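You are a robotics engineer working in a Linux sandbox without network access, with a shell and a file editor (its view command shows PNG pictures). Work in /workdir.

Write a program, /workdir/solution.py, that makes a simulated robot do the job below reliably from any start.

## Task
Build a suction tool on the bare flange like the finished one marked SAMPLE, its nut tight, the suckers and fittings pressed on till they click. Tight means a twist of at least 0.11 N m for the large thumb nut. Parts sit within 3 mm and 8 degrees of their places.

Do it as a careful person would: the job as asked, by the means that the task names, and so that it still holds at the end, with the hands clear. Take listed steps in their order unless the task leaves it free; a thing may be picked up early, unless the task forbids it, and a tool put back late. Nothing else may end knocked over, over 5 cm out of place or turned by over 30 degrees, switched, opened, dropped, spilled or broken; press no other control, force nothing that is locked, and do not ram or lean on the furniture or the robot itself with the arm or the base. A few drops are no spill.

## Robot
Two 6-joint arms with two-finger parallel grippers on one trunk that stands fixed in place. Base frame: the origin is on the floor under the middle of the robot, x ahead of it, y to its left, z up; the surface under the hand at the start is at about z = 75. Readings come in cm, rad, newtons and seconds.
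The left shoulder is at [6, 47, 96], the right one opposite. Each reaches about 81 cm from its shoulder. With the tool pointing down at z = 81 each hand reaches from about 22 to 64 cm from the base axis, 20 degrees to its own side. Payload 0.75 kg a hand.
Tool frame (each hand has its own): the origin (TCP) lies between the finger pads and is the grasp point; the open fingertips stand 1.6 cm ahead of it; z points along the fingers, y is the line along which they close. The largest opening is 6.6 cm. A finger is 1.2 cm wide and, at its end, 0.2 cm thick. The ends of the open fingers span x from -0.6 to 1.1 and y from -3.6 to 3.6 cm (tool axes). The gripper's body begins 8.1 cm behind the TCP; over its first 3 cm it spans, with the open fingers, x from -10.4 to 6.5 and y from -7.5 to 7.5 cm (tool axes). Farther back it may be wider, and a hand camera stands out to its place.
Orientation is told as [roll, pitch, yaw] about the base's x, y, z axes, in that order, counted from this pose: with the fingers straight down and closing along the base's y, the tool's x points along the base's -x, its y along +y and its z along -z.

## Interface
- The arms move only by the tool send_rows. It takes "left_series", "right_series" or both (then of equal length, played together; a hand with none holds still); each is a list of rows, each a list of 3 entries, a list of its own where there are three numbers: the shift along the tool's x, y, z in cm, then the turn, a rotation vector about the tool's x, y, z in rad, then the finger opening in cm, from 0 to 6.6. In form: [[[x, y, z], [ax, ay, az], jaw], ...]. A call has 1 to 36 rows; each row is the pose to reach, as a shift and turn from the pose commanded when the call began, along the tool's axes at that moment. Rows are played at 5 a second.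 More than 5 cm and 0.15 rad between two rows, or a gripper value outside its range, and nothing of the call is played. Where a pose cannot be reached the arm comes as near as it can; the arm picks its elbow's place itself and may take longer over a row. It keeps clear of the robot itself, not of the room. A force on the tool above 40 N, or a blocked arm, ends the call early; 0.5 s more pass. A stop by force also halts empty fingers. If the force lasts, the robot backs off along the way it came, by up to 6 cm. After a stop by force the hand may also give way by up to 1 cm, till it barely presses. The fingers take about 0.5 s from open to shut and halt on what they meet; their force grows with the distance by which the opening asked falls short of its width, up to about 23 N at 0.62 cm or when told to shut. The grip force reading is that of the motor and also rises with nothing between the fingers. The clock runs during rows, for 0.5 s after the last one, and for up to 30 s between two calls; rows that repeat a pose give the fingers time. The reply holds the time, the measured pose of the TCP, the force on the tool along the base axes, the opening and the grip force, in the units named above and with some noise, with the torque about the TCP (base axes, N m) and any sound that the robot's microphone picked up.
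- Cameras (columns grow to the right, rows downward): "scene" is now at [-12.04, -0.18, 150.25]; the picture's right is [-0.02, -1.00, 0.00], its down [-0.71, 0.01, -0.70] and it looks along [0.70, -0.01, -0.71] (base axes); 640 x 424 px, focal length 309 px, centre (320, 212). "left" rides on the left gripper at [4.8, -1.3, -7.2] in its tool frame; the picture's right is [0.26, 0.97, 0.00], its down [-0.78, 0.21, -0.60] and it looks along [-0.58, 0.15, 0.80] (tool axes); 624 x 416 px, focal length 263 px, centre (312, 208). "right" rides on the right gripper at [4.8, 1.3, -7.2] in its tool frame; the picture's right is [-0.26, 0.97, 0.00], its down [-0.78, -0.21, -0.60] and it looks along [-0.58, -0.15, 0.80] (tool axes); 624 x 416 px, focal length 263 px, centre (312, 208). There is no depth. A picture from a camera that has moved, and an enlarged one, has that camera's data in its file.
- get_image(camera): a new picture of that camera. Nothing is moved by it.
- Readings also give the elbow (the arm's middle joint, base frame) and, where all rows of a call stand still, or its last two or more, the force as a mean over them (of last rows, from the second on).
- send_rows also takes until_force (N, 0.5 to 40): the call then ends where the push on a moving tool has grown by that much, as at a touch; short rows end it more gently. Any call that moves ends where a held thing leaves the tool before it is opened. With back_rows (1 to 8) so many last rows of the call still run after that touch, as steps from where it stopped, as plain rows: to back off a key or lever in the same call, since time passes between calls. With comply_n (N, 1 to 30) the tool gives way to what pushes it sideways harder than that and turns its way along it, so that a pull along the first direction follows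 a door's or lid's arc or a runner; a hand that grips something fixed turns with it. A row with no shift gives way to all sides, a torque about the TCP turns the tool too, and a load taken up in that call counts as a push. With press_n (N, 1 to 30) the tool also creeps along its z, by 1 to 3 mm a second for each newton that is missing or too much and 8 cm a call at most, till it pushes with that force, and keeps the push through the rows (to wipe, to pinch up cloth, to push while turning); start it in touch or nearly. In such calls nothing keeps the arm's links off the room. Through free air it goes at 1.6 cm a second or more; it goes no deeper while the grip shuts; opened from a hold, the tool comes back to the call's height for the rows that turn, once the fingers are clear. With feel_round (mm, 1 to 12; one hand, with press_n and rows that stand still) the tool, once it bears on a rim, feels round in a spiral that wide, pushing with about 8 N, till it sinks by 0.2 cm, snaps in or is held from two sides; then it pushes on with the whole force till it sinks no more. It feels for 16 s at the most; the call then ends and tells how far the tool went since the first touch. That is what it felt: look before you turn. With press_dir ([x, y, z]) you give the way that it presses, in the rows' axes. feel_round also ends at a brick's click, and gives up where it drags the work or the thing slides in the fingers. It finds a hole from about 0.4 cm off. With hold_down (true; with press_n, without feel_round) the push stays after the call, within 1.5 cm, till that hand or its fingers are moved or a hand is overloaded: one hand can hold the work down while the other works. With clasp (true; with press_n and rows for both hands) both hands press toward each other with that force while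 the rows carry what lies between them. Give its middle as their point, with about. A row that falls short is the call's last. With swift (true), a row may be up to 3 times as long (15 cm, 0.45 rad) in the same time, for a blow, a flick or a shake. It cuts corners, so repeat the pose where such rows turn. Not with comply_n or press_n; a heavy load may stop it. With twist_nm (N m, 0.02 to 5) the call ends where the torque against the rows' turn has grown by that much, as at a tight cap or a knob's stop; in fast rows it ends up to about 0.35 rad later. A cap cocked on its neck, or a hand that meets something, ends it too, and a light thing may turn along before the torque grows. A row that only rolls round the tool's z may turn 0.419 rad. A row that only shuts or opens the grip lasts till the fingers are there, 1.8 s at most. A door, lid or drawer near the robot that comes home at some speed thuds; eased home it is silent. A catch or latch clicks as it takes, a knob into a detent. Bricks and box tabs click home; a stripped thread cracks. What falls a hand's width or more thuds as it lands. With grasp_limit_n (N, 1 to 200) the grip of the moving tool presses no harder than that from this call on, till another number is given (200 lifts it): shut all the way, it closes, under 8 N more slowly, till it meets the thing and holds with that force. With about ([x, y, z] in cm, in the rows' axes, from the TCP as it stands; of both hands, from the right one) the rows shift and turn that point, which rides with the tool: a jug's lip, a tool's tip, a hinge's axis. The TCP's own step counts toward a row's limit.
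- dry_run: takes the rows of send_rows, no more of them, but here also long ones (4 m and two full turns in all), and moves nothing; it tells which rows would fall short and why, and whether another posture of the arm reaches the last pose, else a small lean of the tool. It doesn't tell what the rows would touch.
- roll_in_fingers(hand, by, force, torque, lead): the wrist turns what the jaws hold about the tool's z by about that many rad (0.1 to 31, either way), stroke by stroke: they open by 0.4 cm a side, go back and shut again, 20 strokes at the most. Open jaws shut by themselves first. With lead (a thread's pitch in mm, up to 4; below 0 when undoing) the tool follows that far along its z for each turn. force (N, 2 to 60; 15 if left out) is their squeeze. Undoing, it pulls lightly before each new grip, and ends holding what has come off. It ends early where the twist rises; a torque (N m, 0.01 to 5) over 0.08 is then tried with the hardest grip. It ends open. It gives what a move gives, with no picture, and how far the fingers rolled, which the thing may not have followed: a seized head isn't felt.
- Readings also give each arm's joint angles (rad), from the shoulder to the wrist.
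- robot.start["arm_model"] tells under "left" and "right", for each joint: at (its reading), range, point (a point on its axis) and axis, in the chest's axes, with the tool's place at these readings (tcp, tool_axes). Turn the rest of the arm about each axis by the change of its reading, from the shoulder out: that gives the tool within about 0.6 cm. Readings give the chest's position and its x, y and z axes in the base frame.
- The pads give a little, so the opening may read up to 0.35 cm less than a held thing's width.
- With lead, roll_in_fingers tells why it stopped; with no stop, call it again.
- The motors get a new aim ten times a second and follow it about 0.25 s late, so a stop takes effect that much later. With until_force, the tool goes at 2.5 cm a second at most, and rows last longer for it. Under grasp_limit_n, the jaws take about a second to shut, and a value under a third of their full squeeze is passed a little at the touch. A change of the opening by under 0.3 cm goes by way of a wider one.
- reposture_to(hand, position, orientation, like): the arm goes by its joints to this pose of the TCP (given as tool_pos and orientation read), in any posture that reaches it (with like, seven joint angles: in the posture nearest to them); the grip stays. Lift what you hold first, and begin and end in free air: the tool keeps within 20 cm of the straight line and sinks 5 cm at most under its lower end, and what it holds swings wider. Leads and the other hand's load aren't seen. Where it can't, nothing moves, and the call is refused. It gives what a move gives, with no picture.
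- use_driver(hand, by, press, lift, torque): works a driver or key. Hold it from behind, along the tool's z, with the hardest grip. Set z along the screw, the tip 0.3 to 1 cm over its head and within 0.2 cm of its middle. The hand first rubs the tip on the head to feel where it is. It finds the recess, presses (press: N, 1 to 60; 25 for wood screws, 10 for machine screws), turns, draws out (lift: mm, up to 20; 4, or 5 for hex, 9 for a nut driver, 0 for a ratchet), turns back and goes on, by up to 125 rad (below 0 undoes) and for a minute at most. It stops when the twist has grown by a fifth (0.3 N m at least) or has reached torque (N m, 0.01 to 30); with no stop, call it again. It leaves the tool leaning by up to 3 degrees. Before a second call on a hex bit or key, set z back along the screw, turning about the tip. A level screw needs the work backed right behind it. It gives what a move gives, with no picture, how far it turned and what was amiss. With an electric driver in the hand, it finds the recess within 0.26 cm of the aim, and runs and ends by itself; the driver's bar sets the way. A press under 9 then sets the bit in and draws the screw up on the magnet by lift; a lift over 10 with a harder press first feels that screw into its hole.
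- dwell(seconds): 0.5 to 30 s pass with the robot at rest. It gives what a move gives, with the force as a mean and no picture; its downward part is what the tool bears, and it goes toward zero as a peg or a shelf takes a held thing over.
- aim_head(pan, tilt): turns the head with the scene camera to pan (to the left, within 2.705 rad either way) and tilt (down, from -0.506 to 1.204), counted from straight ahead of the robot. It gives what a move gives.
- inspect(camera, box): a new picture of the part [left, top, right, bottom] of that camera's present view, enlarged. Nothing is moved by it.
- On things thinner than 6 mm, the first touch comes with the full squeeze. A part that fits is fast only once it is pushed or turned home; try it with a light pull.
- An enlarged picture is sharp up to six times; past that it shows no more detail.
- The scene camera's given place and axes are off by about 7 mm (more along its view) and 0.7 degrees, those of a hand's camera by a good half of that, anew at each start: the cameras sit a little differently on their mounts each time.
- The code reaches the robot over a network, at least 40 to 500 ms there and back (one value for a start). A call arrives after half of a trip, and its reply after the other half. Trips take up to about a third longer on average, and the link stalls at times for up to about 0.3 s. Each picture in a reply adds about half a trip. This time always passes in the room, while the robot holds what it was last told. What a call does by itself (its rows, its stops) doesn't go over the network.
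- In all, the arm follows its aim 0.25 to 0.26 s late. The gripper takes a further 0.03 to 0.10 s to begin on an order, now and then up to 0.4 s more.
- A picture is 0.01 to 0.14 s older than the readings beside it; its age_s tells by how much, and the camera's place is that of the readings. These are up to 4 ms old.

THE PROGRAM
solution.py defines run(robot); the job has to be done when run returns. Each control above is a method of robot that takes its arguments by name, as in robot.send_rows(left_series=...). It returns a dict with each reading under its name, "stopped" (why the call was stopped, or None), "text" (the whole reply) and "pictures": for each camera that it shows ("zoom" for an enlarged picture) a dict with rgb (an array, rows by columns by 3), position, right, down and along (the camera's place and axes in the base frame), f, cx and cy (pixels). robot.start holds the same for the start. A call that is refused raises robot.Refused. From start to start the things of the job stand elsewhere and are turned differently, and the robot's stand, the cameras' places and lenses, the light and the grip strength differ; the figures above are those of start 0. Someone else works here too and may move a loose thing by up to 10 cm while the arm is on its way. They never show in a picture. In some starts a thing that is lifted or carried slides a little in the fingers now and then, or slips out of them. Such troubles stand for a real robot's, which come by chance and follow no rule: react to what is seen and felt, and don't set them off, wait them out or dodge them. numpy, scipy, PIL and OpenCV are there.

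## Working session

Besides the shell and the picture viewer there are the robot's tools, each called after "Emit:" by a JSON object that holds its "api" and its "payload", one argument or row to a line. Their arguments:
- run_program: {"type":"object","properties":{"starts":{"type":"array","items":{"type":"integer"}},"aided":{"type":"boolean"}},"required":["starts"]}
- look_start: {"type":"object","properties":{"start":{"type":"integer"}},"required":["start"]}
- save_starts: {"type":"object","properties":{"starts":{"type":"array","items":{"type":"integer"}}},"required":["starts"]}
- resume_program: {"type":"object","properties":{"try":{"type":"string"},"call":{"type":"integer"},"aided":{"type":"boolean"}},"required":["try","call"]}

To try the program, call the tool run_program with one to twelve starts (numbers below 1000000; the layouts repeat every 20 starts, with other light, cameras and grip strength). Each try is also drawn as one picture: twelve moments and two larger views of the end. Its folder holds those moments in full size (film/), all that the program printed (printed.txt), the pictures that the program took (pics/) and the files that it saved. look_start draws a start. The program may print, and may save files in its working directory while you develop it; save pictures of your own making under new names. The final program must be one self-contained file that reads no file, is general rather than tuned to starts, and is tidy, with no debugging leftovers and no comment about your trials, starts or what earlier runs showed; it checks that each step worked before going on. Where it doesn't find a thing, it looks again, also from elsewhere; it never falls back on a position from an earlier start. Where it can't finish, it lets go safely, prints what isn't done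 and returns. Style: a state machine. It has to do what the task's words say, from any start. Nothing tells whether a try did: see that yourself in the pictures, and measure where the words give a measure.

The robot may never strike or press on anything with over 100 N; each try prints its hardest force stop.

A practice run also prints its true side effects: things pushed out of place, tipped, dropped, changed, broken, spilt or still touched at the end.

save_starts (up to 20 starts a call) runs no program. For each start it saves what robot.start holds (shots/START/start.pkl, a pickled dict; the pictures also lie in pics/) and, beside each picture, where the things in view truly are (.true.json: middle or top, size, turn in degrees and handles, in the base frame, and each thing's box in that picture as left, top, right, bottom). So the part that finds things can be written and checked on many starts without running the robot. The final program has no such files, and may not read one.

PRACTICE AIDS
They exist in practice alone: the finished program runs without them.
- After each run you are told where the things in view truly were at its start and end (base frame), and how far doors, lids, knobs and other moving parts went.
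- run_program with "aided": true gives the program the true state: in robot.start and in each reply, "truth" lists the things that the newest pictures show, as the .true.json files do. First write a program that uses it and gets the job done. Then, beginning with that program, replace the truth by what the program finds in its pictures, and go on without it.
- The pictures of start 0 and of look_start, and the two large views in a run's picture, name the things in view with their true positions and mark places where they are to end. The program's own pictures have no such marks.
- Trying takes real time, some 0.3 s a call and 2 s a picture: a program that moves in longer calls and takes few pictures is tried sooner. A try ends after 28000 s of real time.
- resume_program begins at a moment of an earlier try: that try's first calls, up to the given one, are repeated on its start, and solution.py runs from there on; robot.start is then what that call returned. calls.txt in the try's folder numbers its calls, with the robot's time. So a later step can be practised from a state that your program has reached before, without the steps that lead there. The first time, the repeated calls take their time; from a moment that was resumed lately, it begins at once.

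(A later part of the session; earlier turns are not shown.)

Emit:
{"api": "run_program", "payload": {
  "starts": [101,102,103,104,105,106,107,108,109,110,111,112]
}}

```text
start 101: the program ran to its end; ended at 751 s after 552 calls; force stops 0; side effects: none; picture: runs/039_start101/film.png
truly, at the start (base frame, cm): bare tool flange middle [38.6, -0.3, 78.9], turned 17.0 degrees; red collar middle [37.0, 12.3, 76.2], turned -177.0 degrees; black cross arm middle [44.1, 14.6, 76.6], turned 101.0 degrees; white cross arm middle [23.9, 1.8, 76.1], turned -110.0 degrees; large thumb nut middle [29.4, -21.3, 75.7], turned 166.0 degrees; black hose fitting middle [38.3, -28.0, 76.2], turned -63.0 degrees; brass silencer middle [26.2, -27.1, 76.3], turned -22.0 degrees; blue sucker middle [33.5, 18.5, 76.1], turned 143.0 degrees; blue sucker middle [32.0, 11.1, 76.1], turned -174.0 degrees; blue sucker middle [24.8, -13.6, 76.1], turned -31.0 degrees; blue sucker middle [32.5, -16.4, 76.1], turned 20.0 degrees; small wooden holder middle [39.5, -17.0, 75.5], turned -90.0 degrees; short test block middle [50.0, -25.0, 78.7], turned -93.0 degrees; middle test block middle [58.0, -23.5, 79.5], turned -88.0 degrees; power switch middle [59.2, -33.2, 79.8], turned to 20.0 degrees (shut 0.0, open 20.0)
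truly, at the end (base frame, cm): bare tool flange middle [37.2, -1.1, 78.9], turned 7.0 degrees; red collar middle [37.2, -1.1, 77.8], turned 131.0 degrees; black cross arm middle [37.2, -1.1, 80.6], turned 6.0 degrees; white cross arm middle [37.2, -1.1, 81.1], turned -84.0 degrees; large thumb nut middle [37.2, -1.1, 81.7], turned 160.0 degrees; black hose fitting middle [34.0, -4.5, 77.1], turned -42.0 degrees; brass silencer middle [41.2, -3.6, 77.1], turned 105.0 degrees; blue sucker middle [36.7, 4.5, 82.5], turned 106.0 degrees; blue sucker middle [31.7, -1.7, 82.5], turned -105.0 degrees; blue sucker middle [42.8, -0.5, 82.5], turned 174.0 degrees; blue sucker middle [37.8, -6.6, 82.5], turned 57.0 degrees; usb stick middle [46.4, -56.7, 75.4], turned -20.0 degrees; short test block middle [50.0, -25.0, 78.7], turned -93.0 degrees; speed dial middle [59.2, -45.3, 80.4], turned to 70.0 degrees (shut 0.0, open 70.0); probe button middle [59.1, -41.0, 79.8], slid to -0.0 (shut 0.0, open 0.3); down button middle [58.7, -37.7, 79.8], slid to -0.0 (shut 0.0, open 0.3)
truly, parts that move: power switch turns from 0 (shut) to 20 (open) degrees: 20 at the start, 20 to 20 on the way, 20 at the end; speed dial turns from 0 (shut) to 70 (open) degrees: 70 at the start, 70 to 70 on the way, 70 at the end; down button slides from 0 (shut) to 3 (open) mm: -0 at the start, -0 to -0 on the way, -0 at the end; probe button slides from 0 (shut) to 3 (open) mm: -0 at the start, -0 to -0 on the way, -0 at the end; parts scale tare button slides from 0 (shut) to 2 (open) mm: -0 at the start, -0 to -0 on the way, -0 at the end
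The suction tool is built.

start 102: the program ran to its end; ended at 842 s after 568 calls; force stops 0; side effects: none; picture: runs/039_start102/film.png
truly, at the start (base frame, cm): bare tool flange middle [43.0, 8.6, 78.9], turned -88.0 degrees; red collar middle [29.9, 10.0, 76.2], turned -12.0 degrees; black cross arm middle [36.7, 26.5, 76.6], turned 178.0 degrees; white cross arm middle [34.4, -2.5, 76.1], turned -82.0 degrees; large thumb nut middle [28.5, -6.6, 75.7], turned 151.0 degrees; black hose fitting middle [44.5, -1.3, 76.2], turned 12.0 degrees; brass silencer middle [34.5, 11.7, 76.3], turned -170.0 degrees; blue sucker middle [24.7, 15.2, 76.1], turned -80.0 degrees; blue sucker middle [32.5, 16.1, 76.1], turned 3.0 degrees; blue sucker middle [37.1, -15.2, 76.1], turned -98.0 degrees; blue sucker middle [32.7, -23.5, 76.1], turned 67.0 degrees; small wooden holder middle [44.5, -12.0, 75.5], turned -90.0 degrees; short test block middle [55.0, -20.0, 78.7], turned -93.0 degrees; middle test block middle [63.0, -18.5, 79.5], turned -88.0 degrees
truly, at the end (base frame, cm): bare tool flange middle [34.4, -1.1, 78.9], turned -104.0 degrees; red collar middle [34.4, -1.1, 77.8], turned 2.0 degrees; black cross arm middle [34.4, -1.1, 80.6], turned -106.0 degrees; white cross arm middle [34.4, -1.1, 81.1], turned 165.0 degrees; large thumb nut middle [34.4, -1.1, 81.7], turned 106.0 degrees; black hose fitting middle [32.4, 3.1, 77.1], turned 97.0 degrees; brass silencer middle [30.6, -3.8, 77.1], turned -78.0 degrees; blue sucker middle [35.9, 4.3, 82.5], turned 24.0 degrees; blue sucker middle [29.0, 0.4, 82.5], turned 52.0 degrees; blue sucker middle [32.9, -6.5, 82.5], turned -81.0 degrees; blue sucker middle [39.8, -2.5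, 82.5], turned -170.0 degrees; usb stick middle [51.4, -51.7, 75.4], turned -20.0 degrees; speed dial middle [64.2, -40.3, 80.4], turned to 70.0 degrees (shut 0.0, open 70.0); probe button middle [64.1, -36.0, 79.8], slid to -0.0 (shut 0.0, open 0.3); short test block middle [55.0, -20.0, 78.7], turned -93.0 degrees; down button middle [63.7, -32.7, 79.8], slid to -0.0 (shut 0.0, open 0.3)
truly, parts that move: probe button slides from 0 (shut) to 3 (open) mm: -0 at the start, -0 to -0 on the way, -0 at the end; down button slides from 0 (shut) to 3 (open) mm: -0 at the start, -0 to -0 on the way, -0 at the end; speed dial turns from 0 (shut) to 70 (open) degrees: 70 at the start, 70 to 70 on the way, 70 at the end; parts scale tare button slides from 0 (shut) to 2 (open) mm: -0 at the start, -0 to -0 on the way, -0 at the end; emergency stop slides from 0 (shut) to 7 (open) mm: 0 at the start, 0 to 0 on the way, 0 at the end; power switch turns from 0 (shut) to 20 (open) degrees: 20 at the start, 20 to 20 on the way, 20 at the end
PICK: the white cross arm is not where it was seen
The suction tool is built.

start 103: the program ran to its end; ended at 732 s after 538 calls; force stops 0; side effects: none; picture: runs/039_start103/film.png
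truly, at the start (base frame, cm): bare tool flange middle [45.9, -9.7, 78.9], turned 109.0 degrees; red collar middle [27.9, -5.0, 76.2], turned 95.0 degrees; black cross arm middle [43.4, 20.6, 76.6], turned -77.0 degrees; white cross arm middle [29.6, -13.6, 76.1], turned 3.0 degrees; large thumb nut middle [37.2, 1.3, 75.7], turned -102.0 degrees; black hose fitting middle [31.6, -18.3, 76.2], turned 100.0 degrees; brass silencer middle [34.1, -37.3, 76.3], turned -145.0 degrees; blue sucker middle [36.8, 17.7, 76.1], turned 138.0 degrees; blue sucker middle [36.1, 11.6, 76.1], turned -90.0 degrees; blue sucker middle [45.7, 8.0, 76.1], turned 99.0 degrees; blue sucker middle [31.5, -27.6, 76.1], turned -175.0 degrees; small wooden holder middle [44.5, -22.0, 75.5], turned -90.0 degrees; short test block middle [55.0, -30.0, 78.7], turned -93.0 degrees
truly, at the end (base frame, cm): bare tool flange middle [34.5, 1.8, 78.9], turned 100.0 degrees; red collar middle [34.5, 1.7, 77.8], turned 99.0 degrees; black cross arm middle [34.5, 1.8, 80.6], turned -80.0 degrees; white cross arm middle [34.5, 1.8, 81.1], turned 10.0 degrees; large thumb nut middle [34.5, 1.8, 81.7], turned -126.0 degrees; black hose fitting middle [38.1, -1.3, 77.1], turned 140.0 degrees; brass silencer middle [36.9, 5.8, 77.1], turned 89.0 degrees; blue sucker middle [40.0, 2.8, 82.5], turned 33.0 degrees; blue sucker middle [33.6, 7.3, 82.5], turned -59.0 degrees; blue sucker middle [29.0, 0.8, 82.5], turned -162.0 degrees; blue sucker middle [35.4, -3.7, 82.5], turned -134.0 degrees; short test block middle [55.0, -30.0, 78.7], turned -93.0 degrees; small wooden holder middle [44.5, -22.0, 75.5], turned -90.0 degrees; usb stick middle [51.4, -61.7, 75.4], turned -20.0 degrees; down button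 middle [63.7, -42.7, 79.8], slid to -0.0 (shut 0.0, open 0.3); probe button middle [64.1, -46.0, 79.8], slid to -0.0 (shut 0.0, open 0.3)
truly, parts that move: down button slides from 0 (shut) to 3 (open) mm: -0 at the start, -0 to -0 on the way, -0 at the end; probe button slides from 0 (shut) to 3 (open) mm: -0 at the start, -0 to -0 on the way, -0 at the end; parts scale tare button slides from 0 (shut) to 2 (open) mm: -0 at the start, -0 to -0 on the way, -0 at the end; speed dial turns from 0 (shut) to 70 (open) degrees: 70 at the start, 70 to 70 on the way, 70 at the end
The suction tool is built.

start 104: the program ran to its end; ended at 771 s after 562 calls; force stops 0; side effects: none; picture: runs/039_start104/film.png
truly, at the start (base frame, cm): bare tool flange middle [41.3, 5.1, 78.9], turned 36.0 degrees; red collar middle [33.9, 17.7, 76.2], turned -5.0 degrees; black cross arm middle [29.4, 33.1, 76.6], turned 138.0 degrees; white cross arm middle [25.8, -15.2, 76.1], turned -97.0 degrees; large thumb nut middle [22.9, 0.6, 75.7], turned 164.0 degrees; black hose fitting middle [23.0, 20.9, 76.2], turned -40.0 degrees; brass silencer middle [22.4, -5.7, 76.3], turned 114.0 degrees; blue sucker middle [45.4, 18.5, 76.1], turned 166.0 degrees; blue sucker middle [27.7, 21.7, 76.1], turned 84.0 degrees; blue sucker middle [21.8, 6.2, 76.1], turned 24.0 degrees; blue sucker middle [33.2, -5.3, 76.1], turned 161.0 degrees; small wooden holder middle [39.5, -7.0, 75.5], turned -90.0 degrees; short test block middle [50.0, -15.0, 78.7], turned -93.0 degrees; middle test block middle [58.0, -13.5, 79.5], turned -88.0 degrees; power switch middle [59.2, -23.2, 79.8], turned to 20.0 degrees (shut 0.0, open 20.0); tall test block middle [66.0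, -15.0, 80.5], turned -82.0 degrees
truly, at the end (base frame, cm): bare tool flange middle [32.1, 7.3, 78.9], turned 23.0 degrees; red collar middle [32.1, 7.3, 77.8], turned -24.0 degrees; black cross arm middle [32.1, 7.3, 80.6], turned 21.0 degrees; white cross arm middle [32.1, 7.3, 81.1], turned -69.0 degrees; large thumb nut middle [32.1, 7.3, 81.7], turned -81.0 degrees; black hose fitting middle [29.9, 3.2, 77.1], turned 179.0 degrees; brass silencer middle [36.5, 6.0, 77.1], turned 131.0 degrees; blue sucker middle [30.1, 12.6, 82.5], turned 90.0 degrees; blue sucker middle [37.3, 9.4, 82.5], turned -14.0 degrees; blue sucker middle [34.1, 2.1, 82.5], turned -58.0 degrees; blue sucker middle [26.8, 5.3, 82.5], turned 149.0 degrees; usb stick middle [46.4, -46.7, 75.4], turned -20.0 degrees; speed dial middle [59.2, -35.3, 80.4], turned to 70.0 degrees (shut 0.0, open 70.0); probe button middle [59.1, -31.0, 79.8], slid to -0.0 (shut 0.0, open 0.3); down button middle [58.7, -27.7, 79.8], slid to -0.0 (shut 0.0, open 0.3); cycle button middle [62.0, -30.7, 79.8], slid to -0.0 (shut 0.0, open 0.3)
truly, parts that move: power switch turns from 0 (shut) to 20 (open) degrees: 20 at the start, 20 to 20 on the way, 20 at the end; speed dial turns from 0 (shut) to 70 (open) degrees: 70 at the start, 70 to 70 on the way, 70 at the end; probe button slides from 0 (shut) to 3 (open) mm: -0 at the start, -0 to -0 on the way, -0 at the end; down button slides from 0 (shut) to 3 (open) mm: -0 at the start, -0 to -0 on the way, -0 at the end; cycle button slides from 0 (shut) to 3 (open) mm: -0 at the start, -0 to -0 on the way, -0 at the end; parts scale tare button slides from 0 (shut) to 2 (open) mm: -0 at the start, -0 to -0 on the way, -0 at the end; emergency stop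 slides from 0 (shut) to 7 (open) mm: 0 at the start, 0 to 0 on the way, 0 at the end
PICK: the white cross arm is not where it was seen
The suction tool is built.

start 105: the program ran to its end; ended at 997 s after 560 calls; force stops 0; side effects: none; picture: runs/039_start105/film.png
truly, at the start (base frame, cm): bare tool flange middle [45.0, 1.0, 78.9], turned 100.0 degrees; red collar middle [35.0, -22.4, 76.2], turned 17.0 degrees; black cross arm middle [40.8, 21.9, 76.6], turned 107.0 degrees; white cross arm middle [33.8, -29.2, 76.1], turned 1.0 degrees; large thumb nut middle [29.6, -18.1, 75.7], turned 150.0 degrees; black hose fitting middle [38.5, -15.6, 76.2], turned 77.0 degrees; brass silencer middle [24.7, -8.2, 76.3], turned -106.0 degrees; blue sucker middle [27.9, 21.3, 76.1], turned -105.0 degrees; blue sucker middle [31.1, -9.9, 76.1], turned -44.0 degrees; blue sucker middle [28.9, 4.2, 76.1], turned 138.0 degrees; blue sucker middle [24.7, -15.5, 76.1], turned -79.0 degrees; small wooden holder middle [44.5, -17.0, 75.5], turned -90.0 degrees; short test block middle [55.0, -25.0, 78.7], turned -93.0 degrees; middle test block middle [63.0, -23.5, 79.5], turned -88.0 degrees; power switch middle [64.2, -33.2, 79.8], turned to 20.0 degrees (shut 0.0, open 20.0); down button middle [63.7, -37.7, 79.8], slid to -0.0 (shut 0.0, open 0.3)
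truly, at the end (base frame, cm): bare tool flange middle [34.8, -2.8, 78.9], turned 79.0 degrees; red collar middle [34.9, -2.7, 77.8], turned 18.0 degrees; black cross arm middle [34.8, -2.8, 80.6], turned 81.0 degrees; white cross arm middle [34.8, -2.8, 81.1], turned -10.0 degrees; large thumb nut middle [34.8, -2.8, 81.7], turned 72.0 degrees; black hose fitting middle [37.1, -6.9, 77.1], turned 128.0 degrees; brass silencer middle [38.5, 0.1, 77.1], turned -147.0 degrees; blue sucker middle [35.7, 2.8, 82.5], turned -152.0 degrees; blue sucker middle [33.9, -8.3, 82.5], turned -31.0 degrees; blue sucker middle [29.3, -1.8, 82.5], turned 177.0 degrees; blue sucker middle [40.4, -3.7, 82.5], turned 46.0 degrees; short test block middle [55.0, -25.0, 78.7], turned -93.0 degrees; usb stick middle [51.4, -56.7, 75.4], turned -20.0 degrees; small wooden holder middle [44.5, -17.0, 75.5], turned -90.0 degrees; down button middle [63.7, -37.7, 79.8], slid to -0.0 (shut 0.0, open 0.3); probe button middle [64.1, -41.0, 79.8], slid to -0.0 (shut 0.0, open 0.3)
truly, parts that move: power switch turns from 0 (shut) to 20 (open) degrees: 20 at the start, 20 to 20 on the way, 20 at the end; down button slides from 0 (shut) to 3 (open) mm: -0 at the start, -0 to -0 on the way, -0 at the end; speed dial turns from 0 (shut) to 70 (open) degrees: 70 at the start, 70 to 70 on the way, 70 at the end; parts scale tare button slides from 0 (shut) to 2 (open) mm: -0 at the start, -0 to -0 on the way, -0 at the end; probe button slides from 0 (shut) to 3 (open) mm: -0 at the start, -0 to -0 on the way, -0 at the end; up button slides from 0 (shut) to 3 (open) mm: -0 at the start, -0 to -0 on the way, -0 at the end
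SEAT: stopped in row 9 (left hand): the held thing left the tool; the commanded pose is now the measured one
The suction tool is built.

start 106: the program ran to its end; ended at 638 s after 515 calls; force stops 0; side effects: none; picture: runs/039_start106/film.png
truly, at the start (base frame, cm): bare tool flange middle [28.6, 2.7, 78.9], turned 7.0 degrees; red collar middle [44.9, 17.5, 76.2], turned -3.0 degrees; black cross arm middle [34.8, 25.9, 76.6], turned 91.0 degrees; white cross arm middle [33.3, -18.2, 76.1], turned 107.0 degrees; large thumb nut middle [37.1, -6.2, 75.7], turned 130.0 degrees; black hose fitting middle [31.6, -6.7, 76.2], turned -137.0 degrees; brass silencer middle [43.1, -22.4, 76.3], turned -169.0 degrees; blue sucker middle [42.2, 26.2, 76.1], turned 33.0 degrees; blue sucker middle [25.6, 17.1, 76.1], turned 77.0 degrees; blue sucker middle [45.7, 2.9, 76.1], turned -61.0 degrees; blue sucker middle [40.6, 5.8, 76.1], turned 105.0 degrees; small wooden holder middle [44.5, -12.0, 75.5], turned -90.0 degrees; short test block middle [55.0, -20.0, 78.7], turned -93.0 degrees; middle test block middle [63.0, -18.5, 79.5], turned -88.0 degrees; power switch middle [64.2, -28.2, 79.8], turned to 20.0 degrees (shut 0.0, open 20.0); down button middle [63.7, -32.7, 79.8], slid to -0.0 (shut 0.0, open 0.3)
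truly, at the end (base frame, cm): bare tool flange middle [28.4, 4.9, 78.9], turned -11.0 degrees; red collar middle [28.4, 4.9, 77.8], turned -44.0 degrees; black cross arm middle [28.4, 4.9, 80.6], turned 169.0 degrees; white cross arm middle [28.4, 4.9, 81.1], turned 78.0 degrees; large thumb nut middle [28.4, 4.9, 81.7], turned 119.0 degrees; black hose fitting middle [24.3, 2.7, 77.1], turned -163.0 degrees; brass silencer middle [31.3, 1.2, 77.1], turned -90.0 degrees; blue sucker middle [22.9, 6.0, 82.5], turned 57.0 degrees; blue sucker middle [33.9, 3.8, 82.5], turned -51.0 degrees; blue sucker middle [29.5, 10.3, 82.5], turned -107.0 degrees; blue sucker middle [27.3, -0.6, 82.5], turned 159.0 degrees; usb stick middle [51.4, -51.7, 75.4], turned -20.0 degrees; short test block middle [55.0, -20.0, 78.7], turned -93.0 degrees; speed dial middle [64.2, -40.3, 80.4], turned to 70.0 degrees (shut 0.0, open 70.0); probe button middle [64.1, -36.0, 79.8], slid to -0.0 (shut 0.0, open 0.3); small wooden holder middle [44.5, -12.0, 75.5], turned -90.0 degrees
truly, parts that move: power switch turns from 0 (shut) to 20 (open) degrees: 20 at the start, 20 to 20 on the way, 20 at the end; down button slides from 0 (shut) to 3 (open) mm: -0 at the start, -0 to -0 on the way, -0 at the end; speed dial turns from 0 (shut) to 70 (open) degrees: 70 at the start, 70 to 70 on the way, 70 at the end; probe button slides from 0 (shut) to 3 (open) mm: -0 at the start, -0 to -0 on the way, -0 at the end; parts scale tare button slides from 0 (shut) to 2 (open) mm: -0 at the start, -0 to -0 on the way, -0 at the end
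The suction tool is built.

start 107: the program ran to its end; ended at 704 s after 526 calls; force stops 0; side effects: none; picture: runs/039_start107/film.png
truly, at the start (base frame, cm): bare tool flange middle [36.7, 2.4, 78.9], turned 92.0 degrees; red collar middle [27.3, 3.2, 76.2], turned 134.0 degrees; black cross arm middle [28.1, 16.3, 76.6], turned -103.0 degrees; white cross arm middle [27.4, -20.1, 76.1], turned 59.0 degrees; large thumb nut middle [46.9, -26.1, 75.7], turned 141.0 degrees; black hose fitting middle [35.8, -18.6, 76.2], turned -72.0 degrees; brass silencer middle [44.1, 3.5, 76.3], turned 63.0 degrees; blue sucker middle [52.4, 5.8, 76.1], turned 130.0 degrees; blue sucker middle [37.2, 14.8, 76.1], turned -80.0 degrees; blue sucker middle [37.4, -9.3, 76.1], turned 35.0 degrees; blue sucker middle [45.8, -4.0, 76.1], turned 74.0 degrees; small wooden holder middle [44.5, -17.0, 75.5], turned -90.0 degrees; short test block middle [55.0, -25.0, 78.7], turned -93.0 degrees; middle test block middle [63.0, -23.5, 79.5], turned -88.0 degrees; power switch middle [64.2, -33.2, 79.8], turned to 20.0 degrees (shut 0.0, open 20.0); tall test block middle [71.0, -25.0, 80.5], turned -82.0 degrees
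truly, at the end (base frame, cm): bare tool flange middle [35.9, 3.3, 78.9], turned 78.0 degrees; red collar middle [35.9, 3.3, 77.8], turned 92.0 degrees; black cross arm middle [35.9, 3.4, 80.6], turned -103.0 degrees; white cross arm middle [35.9, 3.4, 81.1], turned 168.0 degrees; large thumb nut middle [35.9, 3.3, 81.7], turned 158.0 degrees; black hose fitting middle [38.1, -0.8, 77.1], turned -25.0 degrees; brass silencer middle [39.6, 6.3, 77.1], turned -55.0 degrees; blue sucker middle [41.4, 2.2, 82.5], turned 161.0 degrees; blue sucker middle [37.2, 8.8, 82.5], turned -92.0 degrees; blue sucker middle [34.6, -2.1, 82.5], turned 55.0 degrees; blue sucker middle [30.4, 4.5, 82.5], turned 19.0 degrees; usb stick middle [51.4, -56.7, 75.4], turned -20.0 degrees; short test block middle [55.0, -25.0, 78.7], turned -93.0 degrees; small wooden holder middle [44.5, -17.0, 75.5], turned -90.0 degrees; speed dial middle [64.2, -45.3, 80.4], turned to 70.0 degrees (shut 0.0, open 70.0); down button middle [63.8, -37.7, 79.8], slid to -0.0 (shut 0.0, open 0.3)
truly, parts that move: power switch turns from 0 (shut) to 20 (open) degrees: 20 at the start, 20 to 20 on the way, 20 at the end; speed dial turns from 0 (shut) to 70 (open) degrees: 70 at the start, 70 to 70 on the way, 70 at the end; down button slides from 0 (shut) to 3 (open) mm: -0 at the start, -0 to -0 on the way, -0 at the end; parts scale tare button slides from 0 (shut) to 2 (open) mm: -0 at the start, -0 to -0 on the way, -0 at the end; probe button slides from 0 (shut) to 3 (open) mm: -0 at the start, -0 to -0 on the way, -0 at the end
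PICK: the white cross arm is not where it was seen
The suction tool is built.

start 108: the program ran to its end; ended at 870 s after 604 calls; force stops 0; side effects: none; picture: runs/039_start108/film.png
truly, at the start (base frame, cm): bare tool flange middle [44.5, 0.3, 78.9], turned -92.0 degrees; red collar middle [49.2, 9.2, 76.2], turned -90.0 degrees; black cross arm middle [34.1, 21.2, 76.6], turned 7.0 degrees; white cross arm middle [34.9, -11.9, 76.1], turned 91.0 degrees; large thumb nut middle [42.2, -27.6, 75.7], turned 8.0 degrees; black hose fitting middle [41.4, 9.3, 76.2], turned -1.0 degrees; blue sucker middle [52.4, 17.4, 76.1], turned 79.0 degrees; blue sucker middle [35.1, 2.4, 76.1], turned -169.0 degrees; blue sucker middle [33.5, 10.6, 76.1], turned -21.0 degrees; blue sucker middle [35.9, -24.9, 76.1], turned -78.0 degrees; small wooden holder middle [49.5, -22.0, 75.5], turned -90.0 degrees; short test block middle [60.0, -30.0, 78.7], turned -93.0 degrees; middle test block middle [68.0, -28.5, 79.5], turned -88.0 degrees; power switch middle [69.2, -38.2, 79.8], turned to 20.0 degrees (shut 0.0, open 20.0); down button middle [68.7, -42.7, 79.8], slid to -0.0 (shut 0.0, open 0.3); probe button middle [69.1, -46.0, 79.8], slid to -0.0 (shut 0.0, open 0.3)
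truly, at the end (base frame, cm): bare tool flange middle [33.1, 0.5, 78.9], turned -97.0 degrees; red collar middle [33.1, 0.5, 77.8], turned -112.0 degrees; black cross arm middle [33.1, 0.6, 80.6], turned -97.0 degrees; white cross arm middle [33.1, 0.6, 81.1], turned -7.0 degrees; large thumb nut middle [33.1, 0.5, 81.7], turned 33.0 degrees; black hose fitting middle [30.6, 4.5, 77.1], turned -8.0 degrees; brass silencer middle [29.7, -2.7, 77.1], turned -157.0 degrees; blue sucker middle [33.8, 6.1, 82.5], turned 15.0 degrees; blue sucker middle [32.4, -5.0, 82.5], turned -150.0 degrees; blue sucker middle [27.5, 1.2, 82.5], turned 45.0 degrees; blue sucker middle [38.7, -0.1, 82.5], turned 59.0 degrees; small wooden holder middle [49.5, -22.0, 75.5], turned -90.0 degrees; short test block middle [60.0, -30.0, 78.7], turned -93.0 degrees; usb stick middle [56.4, -61.7, 75.4], turned -20.0 degrees
truly, parts that move: power switch turns from 0 (shut) to 20 (open) degrees: 20 at the start, 20 to 20 on the way, 20 at the end; down button slides from 0 (shut) to 3 (open) mm: -0 at the start, -0 to -0 on the way, -0 at the end; probe button slides from 0 (shut) to 3 (open) mm: -0 at the start, -0 to -0 on the way, -0 at the end; parts scale tare button slides from 0 (shut) to 2 (open) mm: -0 at the start, -0 to -0 on the way, -0 at the end
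SEAT: stopped in row 7 (left hand): the held thing left the tool; the commanded pose is now the measured one
The suction tool is built.

start 109: the program ran to its end; ended at 1377 s after 675 calls; force stops 0; side effects: st holder was pushed out of place; picture: runs/039_start109/film.png
truly, at the start (base frame, cm): bare tool flange middle [35.1, 9.3, 78.9], turned -170.0 degrees; red collar middle [22.9, 6.9, 76.2], turned 55.0 degrees; black cross arm middle [48.8, 4.1, 76.6], turned -96.0 degrees; white cross arm middle [29.3, -14.1, 76.1], turned -63.0 degrees; large thumb nut middle [25.0, 16.0, 75.7], turned 144.0 degrees; black hose fitting middle [22.0, -2.6, 76.2], turned -3.0 degrees; brass silencer middle [26.9, -24.3, 76.3], turned -163.0 degrees; blue sucker middle [30.1, 31.2, 76.1], turned -21.0 degrees; blue sucker middle [39.3, 20.5, 76.1], turned -160.0 degrees; blue sucker middle [35.2, -0.5, 76.1], turned 90.0 degrees; blue sucker middle [33.7, 19.2, 76.1], turned 56.0 degrees; small wooden holder middle [39.5, -12.0, 75.5], turned -90.0 degrees; short test block middle [50.0, -20.0, 78.7], turned -93.0 degrees; lid middle [78.0, 32.0, 96.0], turned -90.0 degrees; middle test block middle [58.0, -18.5, 79.5], turned -88.0 degrees; plastic cup middle [73.0, 23.0, 80.0], turned -90.0 degrees
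truly, at the end (base frame, cm): bare tool flange middle [33.5, 3.6, 78.9], turned -158.0 degrees; red collar middle [33.6, 3.5, 77.8], turned 162.0 degrees; black cross arm middle [33.5, 3.5, 80.6], turned 23.0 degrees; white cross arm middle [33.5, 3.6, 81.1], turned -67.0 degrees; large thumb nut middle [33.5, 3.6, 81.7], turned -103.0 degrees; black hose fitting middle [35.7, 7.7, 77.1], turned 78.0 degrees; brass silencer middle [29.1, 5.0, 77.1], turned 141.0 degrees; blue sucker middle [28.4, 1.3, 82.5], turned 29.0 degrees; blue sucker middle [38.7, 5.8, 82.5], turned 48.0 degrees; blue sucker middle [35.7, -1.6, 82.5], turned 91.0 degrees; blue sucker middle [31.3, 8.7, 82.5], turned 43.0 degrees; usb stick middle [46.4, -51.7, 75.4], turned -20.0 degrees; small wooden holder middle [47.7, -29.0, 75.5], turned -62.0 degrees; speed dial middle [59.2, -40.3, 80.4], turned to 70.0 degrees (shut 0.0, open 70.0); short test block middle [50.0, -20.0, 78.7], turned -93.0 degrees; emergency stop middle [65.1, -39.7, 81.5], slid to 0.0 (shut 0.0, open 0.7)
truly, parts that move: speed dial turns from 0 (shut) to 70 (open) degrees: 70 at the start, 70 to 70 on the way, 70 at the end; probe button slides from 0 (shut) to 3 (open) mm: -0 at the start, -0 to -0 on the way, -0 at the end; down button slides from 0 (shut) to 3 (open) mm: -0 at the start, -0 to -0 on the way, -0 at the end; parts scale tare button slides from 0 (shut) to 2 (open) mm: -0 at the start, -0 to -0 on the way, -0 at the end; emergency stop slides from 0 (shut) to 7 (open) mm: 0 at the start, 0 to 0 on the way, 0 at the end; power switch turns from 0 (shut) to 20 (open) degrees: 20 at the start, 20 to 20 on the way, 20 at the end
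PRESS: the silencer does not click home
PICK: the sucker is not where it was seen
The suction tool is built.

start 110: the program ran to its end; ended at 1051 s after 556 calls; force stops 0; side effects: none; picture: runs/039_start110/film.png
truly, at the start (base frame, cm): bare tool flange middle [46.1, 6.5, 78.9], turned -101.0 degrees; red collar middle [50.8, 17.3, 76.2], turned 151.0 degrees; black cross arm middle [37.1, 21.7, 76.6], turned -98.0 degrees; white cross arm middle [35.4, -10.3, 76.1], turned -105.0 degrees; large thumb nut middle [28.7, 7.7, 75.7], turned -17.0 degrees; black hose fitting middle [49.5, -2.8, 76.2], turned -44.0 degrees; brass silencer middle [44.9, -2.5, 76.3], turned 89.0 degrees; blue sucker middle [32.5, 33.7, 76.1], turned -163.0 degrees; blue sucker middle [36.9, 5.9, 76.1], turned -34.0 degrees; blue sucker middle [29.0, -13.8, 76.1], turned -171.0 degrees; blue sucker middle [38.6, -24.6, 76.1], turned -145.0 degrees; small wooden holder middle [49.5, -12.0, 75.5], turned -90.0 degrees; short test block middle [60.0, -20.0, 78.7], turned -93.0 degrees; middle test block middle [68.0, -18.5, 79.5], turned -88.0 degrees
truly, at the end (base frame, cm): bare tool flange middle [33.3, -3.9, 78.9], turned -136.0 degrees; red collar middle [33.3, -3.9, 77.8], turned 90.0 degrees; black cross arm middle [33.3, -3.9, 80.6], turned 45.0 degrees; white cross arm middle [33.3, -3.9, 81.1], turned 136.0 degrees; large thumb nut middle [33.3, -3.9, 81.7], turned 57.0 degrees; black hose fitting middle [33.8, 0.8, 77.1], turned 30.0 degrees; brass silencer middle [28.6, -4.2, 77.1], turned 59.0 degrees; blue sucker middle [29.3, 0.0, 82.5], turned 114.0 degrees; blue sucker middle [37.2, 0.1, 82.5], turned -65.0 degrees; blue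 sucker middle [29.3, -7.8, 82.5], turned 156.0 degrees; blue sucker middle [37.3, -7.8, 82.5], turned -45.0 degrees; usb stick middle [56.4, -51.7, 75.4], turned -20.0 degrees; short test block middle [60.0, -20.0, 78.7], turned -93.0 degrees; small wooden holder middle [49.5, -12.0, 75.5], turned -90.0 degrees; speed dial middle [69.2, -40.3, 80.4], turned to 70.0 degrees (shut 0.0, open 70.0); probe button middle [69.1, -36.0, 79.8], slid to -0.0 (shut 0.0, open 0.3)
truly, parts that move: parts scale tare button slides from 0 (shut) to 2 (open) mm: -0 at the start, -0 to -0 on the way, -0 at the end; speed dial turns from 0 (shut) to 70 (open) degrees: 70 at the start, 70 to 70 on the way, 70 at the end; probe button slides from 0 (shut) to 3 (open) mm: -0 at the start, -0 to -0 on the way, -0 at the end
CALIBRATE: the flange is not where it was seen
The suction tool is built.

start 111: the program ran to its end; ended at 1153 s after 630 calls; force stops 0; side effects: none; picture: runs/039_start111/film.png
truly, at the start (base frame, cm): bare tool flange middle [28.9, 4.8, 78.9], turned -173.0 degrees; red collar middle [27.0, -4.7, 76.2], turned -75.0 degrees; black cross arm middle [39.3, 20.1, 76.6], turned -136.0 degrees; white cross arm middle [24.7, -26.6, 76.1], turned -73.0 degrees; large thumb nut middle [32.3, -3.7, 75.7], turned 127.0 degrees; black hose fitting middle [32.9, -16.2, 76.2], turned -133.0 degrees; brass silencer middle [41.9, -31.1, 76.3], turned -115.0 degrees; blue sucker middle [23.2, 20.0, 76.1], turned -127.0 degrees; blue sucker middle [28.2, 14.1, 76.1], turned 122.0 degrees; blue sucker middle [41.4, -5.0, 76.1], turned 65.0 degrees; blue sucker middle [22.4, -10.7, 76.1], turned -167.0 degrees; small wooden holder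 middle [39.5, -17.0, 75.5], turned -90.0 degrees; short test block middle [50.0, -25.0, 78.7], turned -93.0 degrees; middle test block middle [58.0, -23.5, 79.5], turned -88.0 degrees; power switch middle [59.2, -33.2, 79.8], turned to 20.0 degrees (shut 0.0, open 20.0); tall test block middle [66.0, -25.0, 80.5], turned -82.0 degrees
truly, at the end (base frame, cm): bare tool flange middle [33.8, 3.3, 78.9], turned -170.0 degrees; red collar middle [33.8, 3.3, 77.8], turned -172.0 degrees; black cross arm middle [33.8, 3.3, 80.6], turned 9.0 degrees; white cross arm middle [33.8, 3.3, 81.1], turned 99.0 degrees; large thumb nut middle [33.8, 3.3, 81.7], turned 103.0 degrees; black hose fitting middle [36.9, 6.9, 77.1], turned -122.0 degrees; brass silencer middle [29.8, 5.7, 77.1], turned -133.0 degrees; blue sucker middle [39.4, 4.2, 82.5], turned -88.0 degrees; blue sucker middle [33.0, 8.9, 82.5], turned 101.0 degrees; blue sucker middle [34.6, -2.2, 82.5], turned 149.0 degrees; blue sucker middle [28.3, 2.5, 82.5], turned 47.0 degrees; short test block middle [50.0, -25.0, 78.7], turned -93.0 degrees; usb stick middle [46.4, -56.7, 75.4], turned -20.0 degrees; down button middle [58.7, -37.7, 79.8], slid to -0.0 (shut 0.0, open 0.3); speed dial middle [59.2, -45.3, 80.4], turned to 70.0 degrees (shut 0.0, open 70.0); probe button middle [59.1, -41.0, 79.8], slid to -0.0 (shut 0.0, open 0.3)
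truly, parts that move: power switch turns from 0 (shut) to 20 (open) degrees: 20 at the start, 20 to 20 on the way, 20 at the end; down button slides from 0 (shut) to 3 (open) mm: -0 at the start, -0 to -0 on the way, -0 at the end; speed dial turns from 0 (shut) to 70 (open) degrees: 70 at the start, 70 to 70 on the way, 70 at the end; probe button slides from 0 (shut) to 3 (open) mm: -0 at the start, -0 to -0 on the way, -0 at the end; parts scale tare button slides from 0 (shut) to 2 (open) mm: -0 at the start, -0 to -0 on the way, -0 at the end
SEAT: stopped in row 8 (right hand): the held thing left the tool; the commanded pose is now the measured one
The suction tool is built.

start 112: the program ran to its end; ended at 719 s after 549 calls; force stops 0; side effects: none; picture: runs/039_start112/film.png
truly, at the start (base frame, cm): bare tool flange middle [44.2, 2.7, 78.9], turned -8.0 degrees; red collar middle [27.1, 11.2, 76.2], turned 173.0 degrees; black cross arm middle [48.6, 19.3, 76.6], turned 85.0 degrees; white cross arm middle [32.3, -26.1, 76.1], turned 98.0 degrees; large thumb nut middle [27.9, -1.8, 75.7], turned -49.0 degrees; black hose fitting middle [34.0, -4.7, 76.2], turned -118.0 degrees; brass silencer middle [38.6, -11.0, 76.3], turned 174.0 degrees; blue sucker middle [36.4, 20.7, 76.1], turned 28.0 degrees; blue sucker middle [26.7, 6.1, 76.1], turned -99.0 degrees; blue sucker middle [37.4, -16.0, 76.1], turned -85.0 degrees; blue sucker middle [30.5, -14.6, 76.1], turned 14.0 degrees; small wooden holder middle [44.5, -17.0, 75.5], turned -90.0 degrees; short test block middle [55.0, -25.0, 78.7], turned -93.0 degrees; middle test block middle [63.0, -23.5, 79.5], turned -88.0 degrees; power switch middle [64.2,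 -33.2, 79.8], turned to 20.0 degrees (shut 0.0, open 20.0); tall test block middle [71.0, -25.0, 80.5], turned -82.0 degrees
truly, at the end (base frame, cm): bare tool flange middle [35.5, 2.1, 78.9], turned -35.0 degrees; red collar middle [35.5, 2.0, 77.8], turned -164.0 degrees; black cross arm middle [35.5, 2.1, 80.6], turned 146.0 degrees; white cross arm middle [35.5, 2.1, 81.1], turned 54.0 degrees; large thumb nut middle [35.5, 2.1, 81.7], turned -37.0 degrees; black hose fitting middle [30.8, 1.7, 77.1], turned -165.0 degrees; brass silencer middle [36.7, -2.4, 77.1], turned -162.0 degrees; blue sucker middle [38.7, 6.6, 82.5], turned -40.0 degrees; blue sucker middle [30.8, 5.2, 82.5], turned -116.0 degrees; blue sucker middle [40.1, -1.0, 82.5], turned -29.0 degrees; blue sucker middle [32.2, -2.4, 82.5], turned 7.0 degrees; usb stick middle [51.4, -56.7, 75.4], turned -20.0 degrees; short test block middle [55.0, -25.0, 78.7], turned -93.0 degrees; small wooden holder middle [44.5, -17.0, 75.5], turned -90.0 degrees; down button middle [63.7, -37.7, 79.8], slid to -0.0 (shut 0.0, open 0.3); speed dial middle [64.2, -45.3, 80.4], turned to 70.0 degrees (shut 0.0, open 70.0)
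truly, parts that move: power switch turns from 0 (shut) to 20 (open) degrees: 20 at the start, 20 to 20 on the way, 20 at the end; speed dial turns from 0 (shut) to 70 (open) degrees: 70 at the start, 70 to 70 on the way, 70 at the end; down button slides from 0 (shut) to 3 (open) mm: -0 at the start, -0 to -0 on the way, -0 at the end; parts scale tare button slides from 0 (shut) to 2 (open) mm: -0 at the start, -0 to -0 on the way, -0 at the end
The suction tool is built.
```

```bash
cd /workdir; cat pic.py pic2.py; ls runs/039_start109 | head; head -c 6000 runs/039_start109/calls.txt | cut -c1-150 | head -30; ls runs/039_start109/pics | head -20
```

```text
"""pic.py run call call ... [run call ...] -> v/a.png"""
import rec,sys,cv2,numpy as np
ims=[]; W=int(__import__('os').environ.get('W',468)); C=int(__import__('os').environ.get('C',3))
for a in sys.argv[1:]:
    if not a.isdigit(): L=rec.load('runs/'+a); continue
    for c,p in L[int(a)][2]['pictures'].items():
        im=cv2.resize(cv2.imread(p['file']),(W,W*2//3),interpolation=cv2.INTER_AREA); cv2.putText(im,a,(5,20),0,.6,(0,0,255),2); ims.append(im)
while len(ims)%C: ims.append(0*ims[0])
cv2.imwrite('v/a.png',np.vstack([np.hstack(ims[i:i+C]) for i in range(0,len(ims),C)]))
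"""pic2.py run from to : pictures of a plain run by call number"""
import sys,cv2,glob,os,numpy as np
d='runs/'+sys.argv[1]; W=int(os.environ.get('W',390)); C=int(os.environ.get('C',4))
calls=[l.split() for l in open(d+'/calls.txt')]
z=[int(c[0]) for c in calls if c[3]=='inspect']; fs=sorted(glob.glob(d+'/pics/*zoom*.png'),key=lambda x:int(os.path.basename(x).split('_')[0]))
print(len(z),len(fs)); ims=[]
a=list(map(int,sys.argv[2:]))
for c,f in zip(z,fs):
    if (a[0]<=c<=a[1]) if len(a)==2 else c in a:
        im=cv2.resize(cv2.imread(f),(W,W*2//3),interpolation=cv2.INTER_AREA); cv2.putText(im,str(c),(5,20),0,.6,(0,0,255),2); ims.append(im)
while len(ims)%C: ims.append(0*ims[0])
cv2.imwrite('v/a.png',np.vstack([np.hstack(ims[i:i+C]) for i in range(0,len(ims),C)]))
calls.txt
film
film.png
pics
printed.txt
solution.py
1 2.7 s send_rows
2 7.2 s send_rows
3 8.9 s aim_head
4 9.4 s get_image
5 10.2 s inspect
6 10.9 s inspect
7 11.6 s inspect
8 12.4 s inspect
9 13.2 s inspect
10 14.0 s inspect
11 27.9 s send_rows
12 28.5 s get_image
13 29.5 s inspect
14 33.8 s send_rows
15 34.3 s get_image
16 35.2 s inspect
17 39.9 s send_rows
18 40.4 s inspect
19 45.1 s send_rows
20 45.8 s inspect
21 50.4 s send_rows
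22 50.9 s inspect
23 56.4 s send_rows
24 62.1 s send_rows
25 62.7 s get_image
26 63.6 s inspect
27 67.9 s send_rows
28 68.4 s get_image
29 69.3 s inspect
30 73.7 s send_rows
000_left.json
000_left.png
000_right.json
000_right.png
000_scene.json
000_scene.png
005_scene.json
005_scene.png
006_zoom.json
006_zoom.png
007_zoom.json
007_zoom.png
008_zoom.json
008_zoom.png
009_zoom.json
009_zoom.png
010_zoom.json
010_zoom.png
011_zoom.json
011_zoom.png
```

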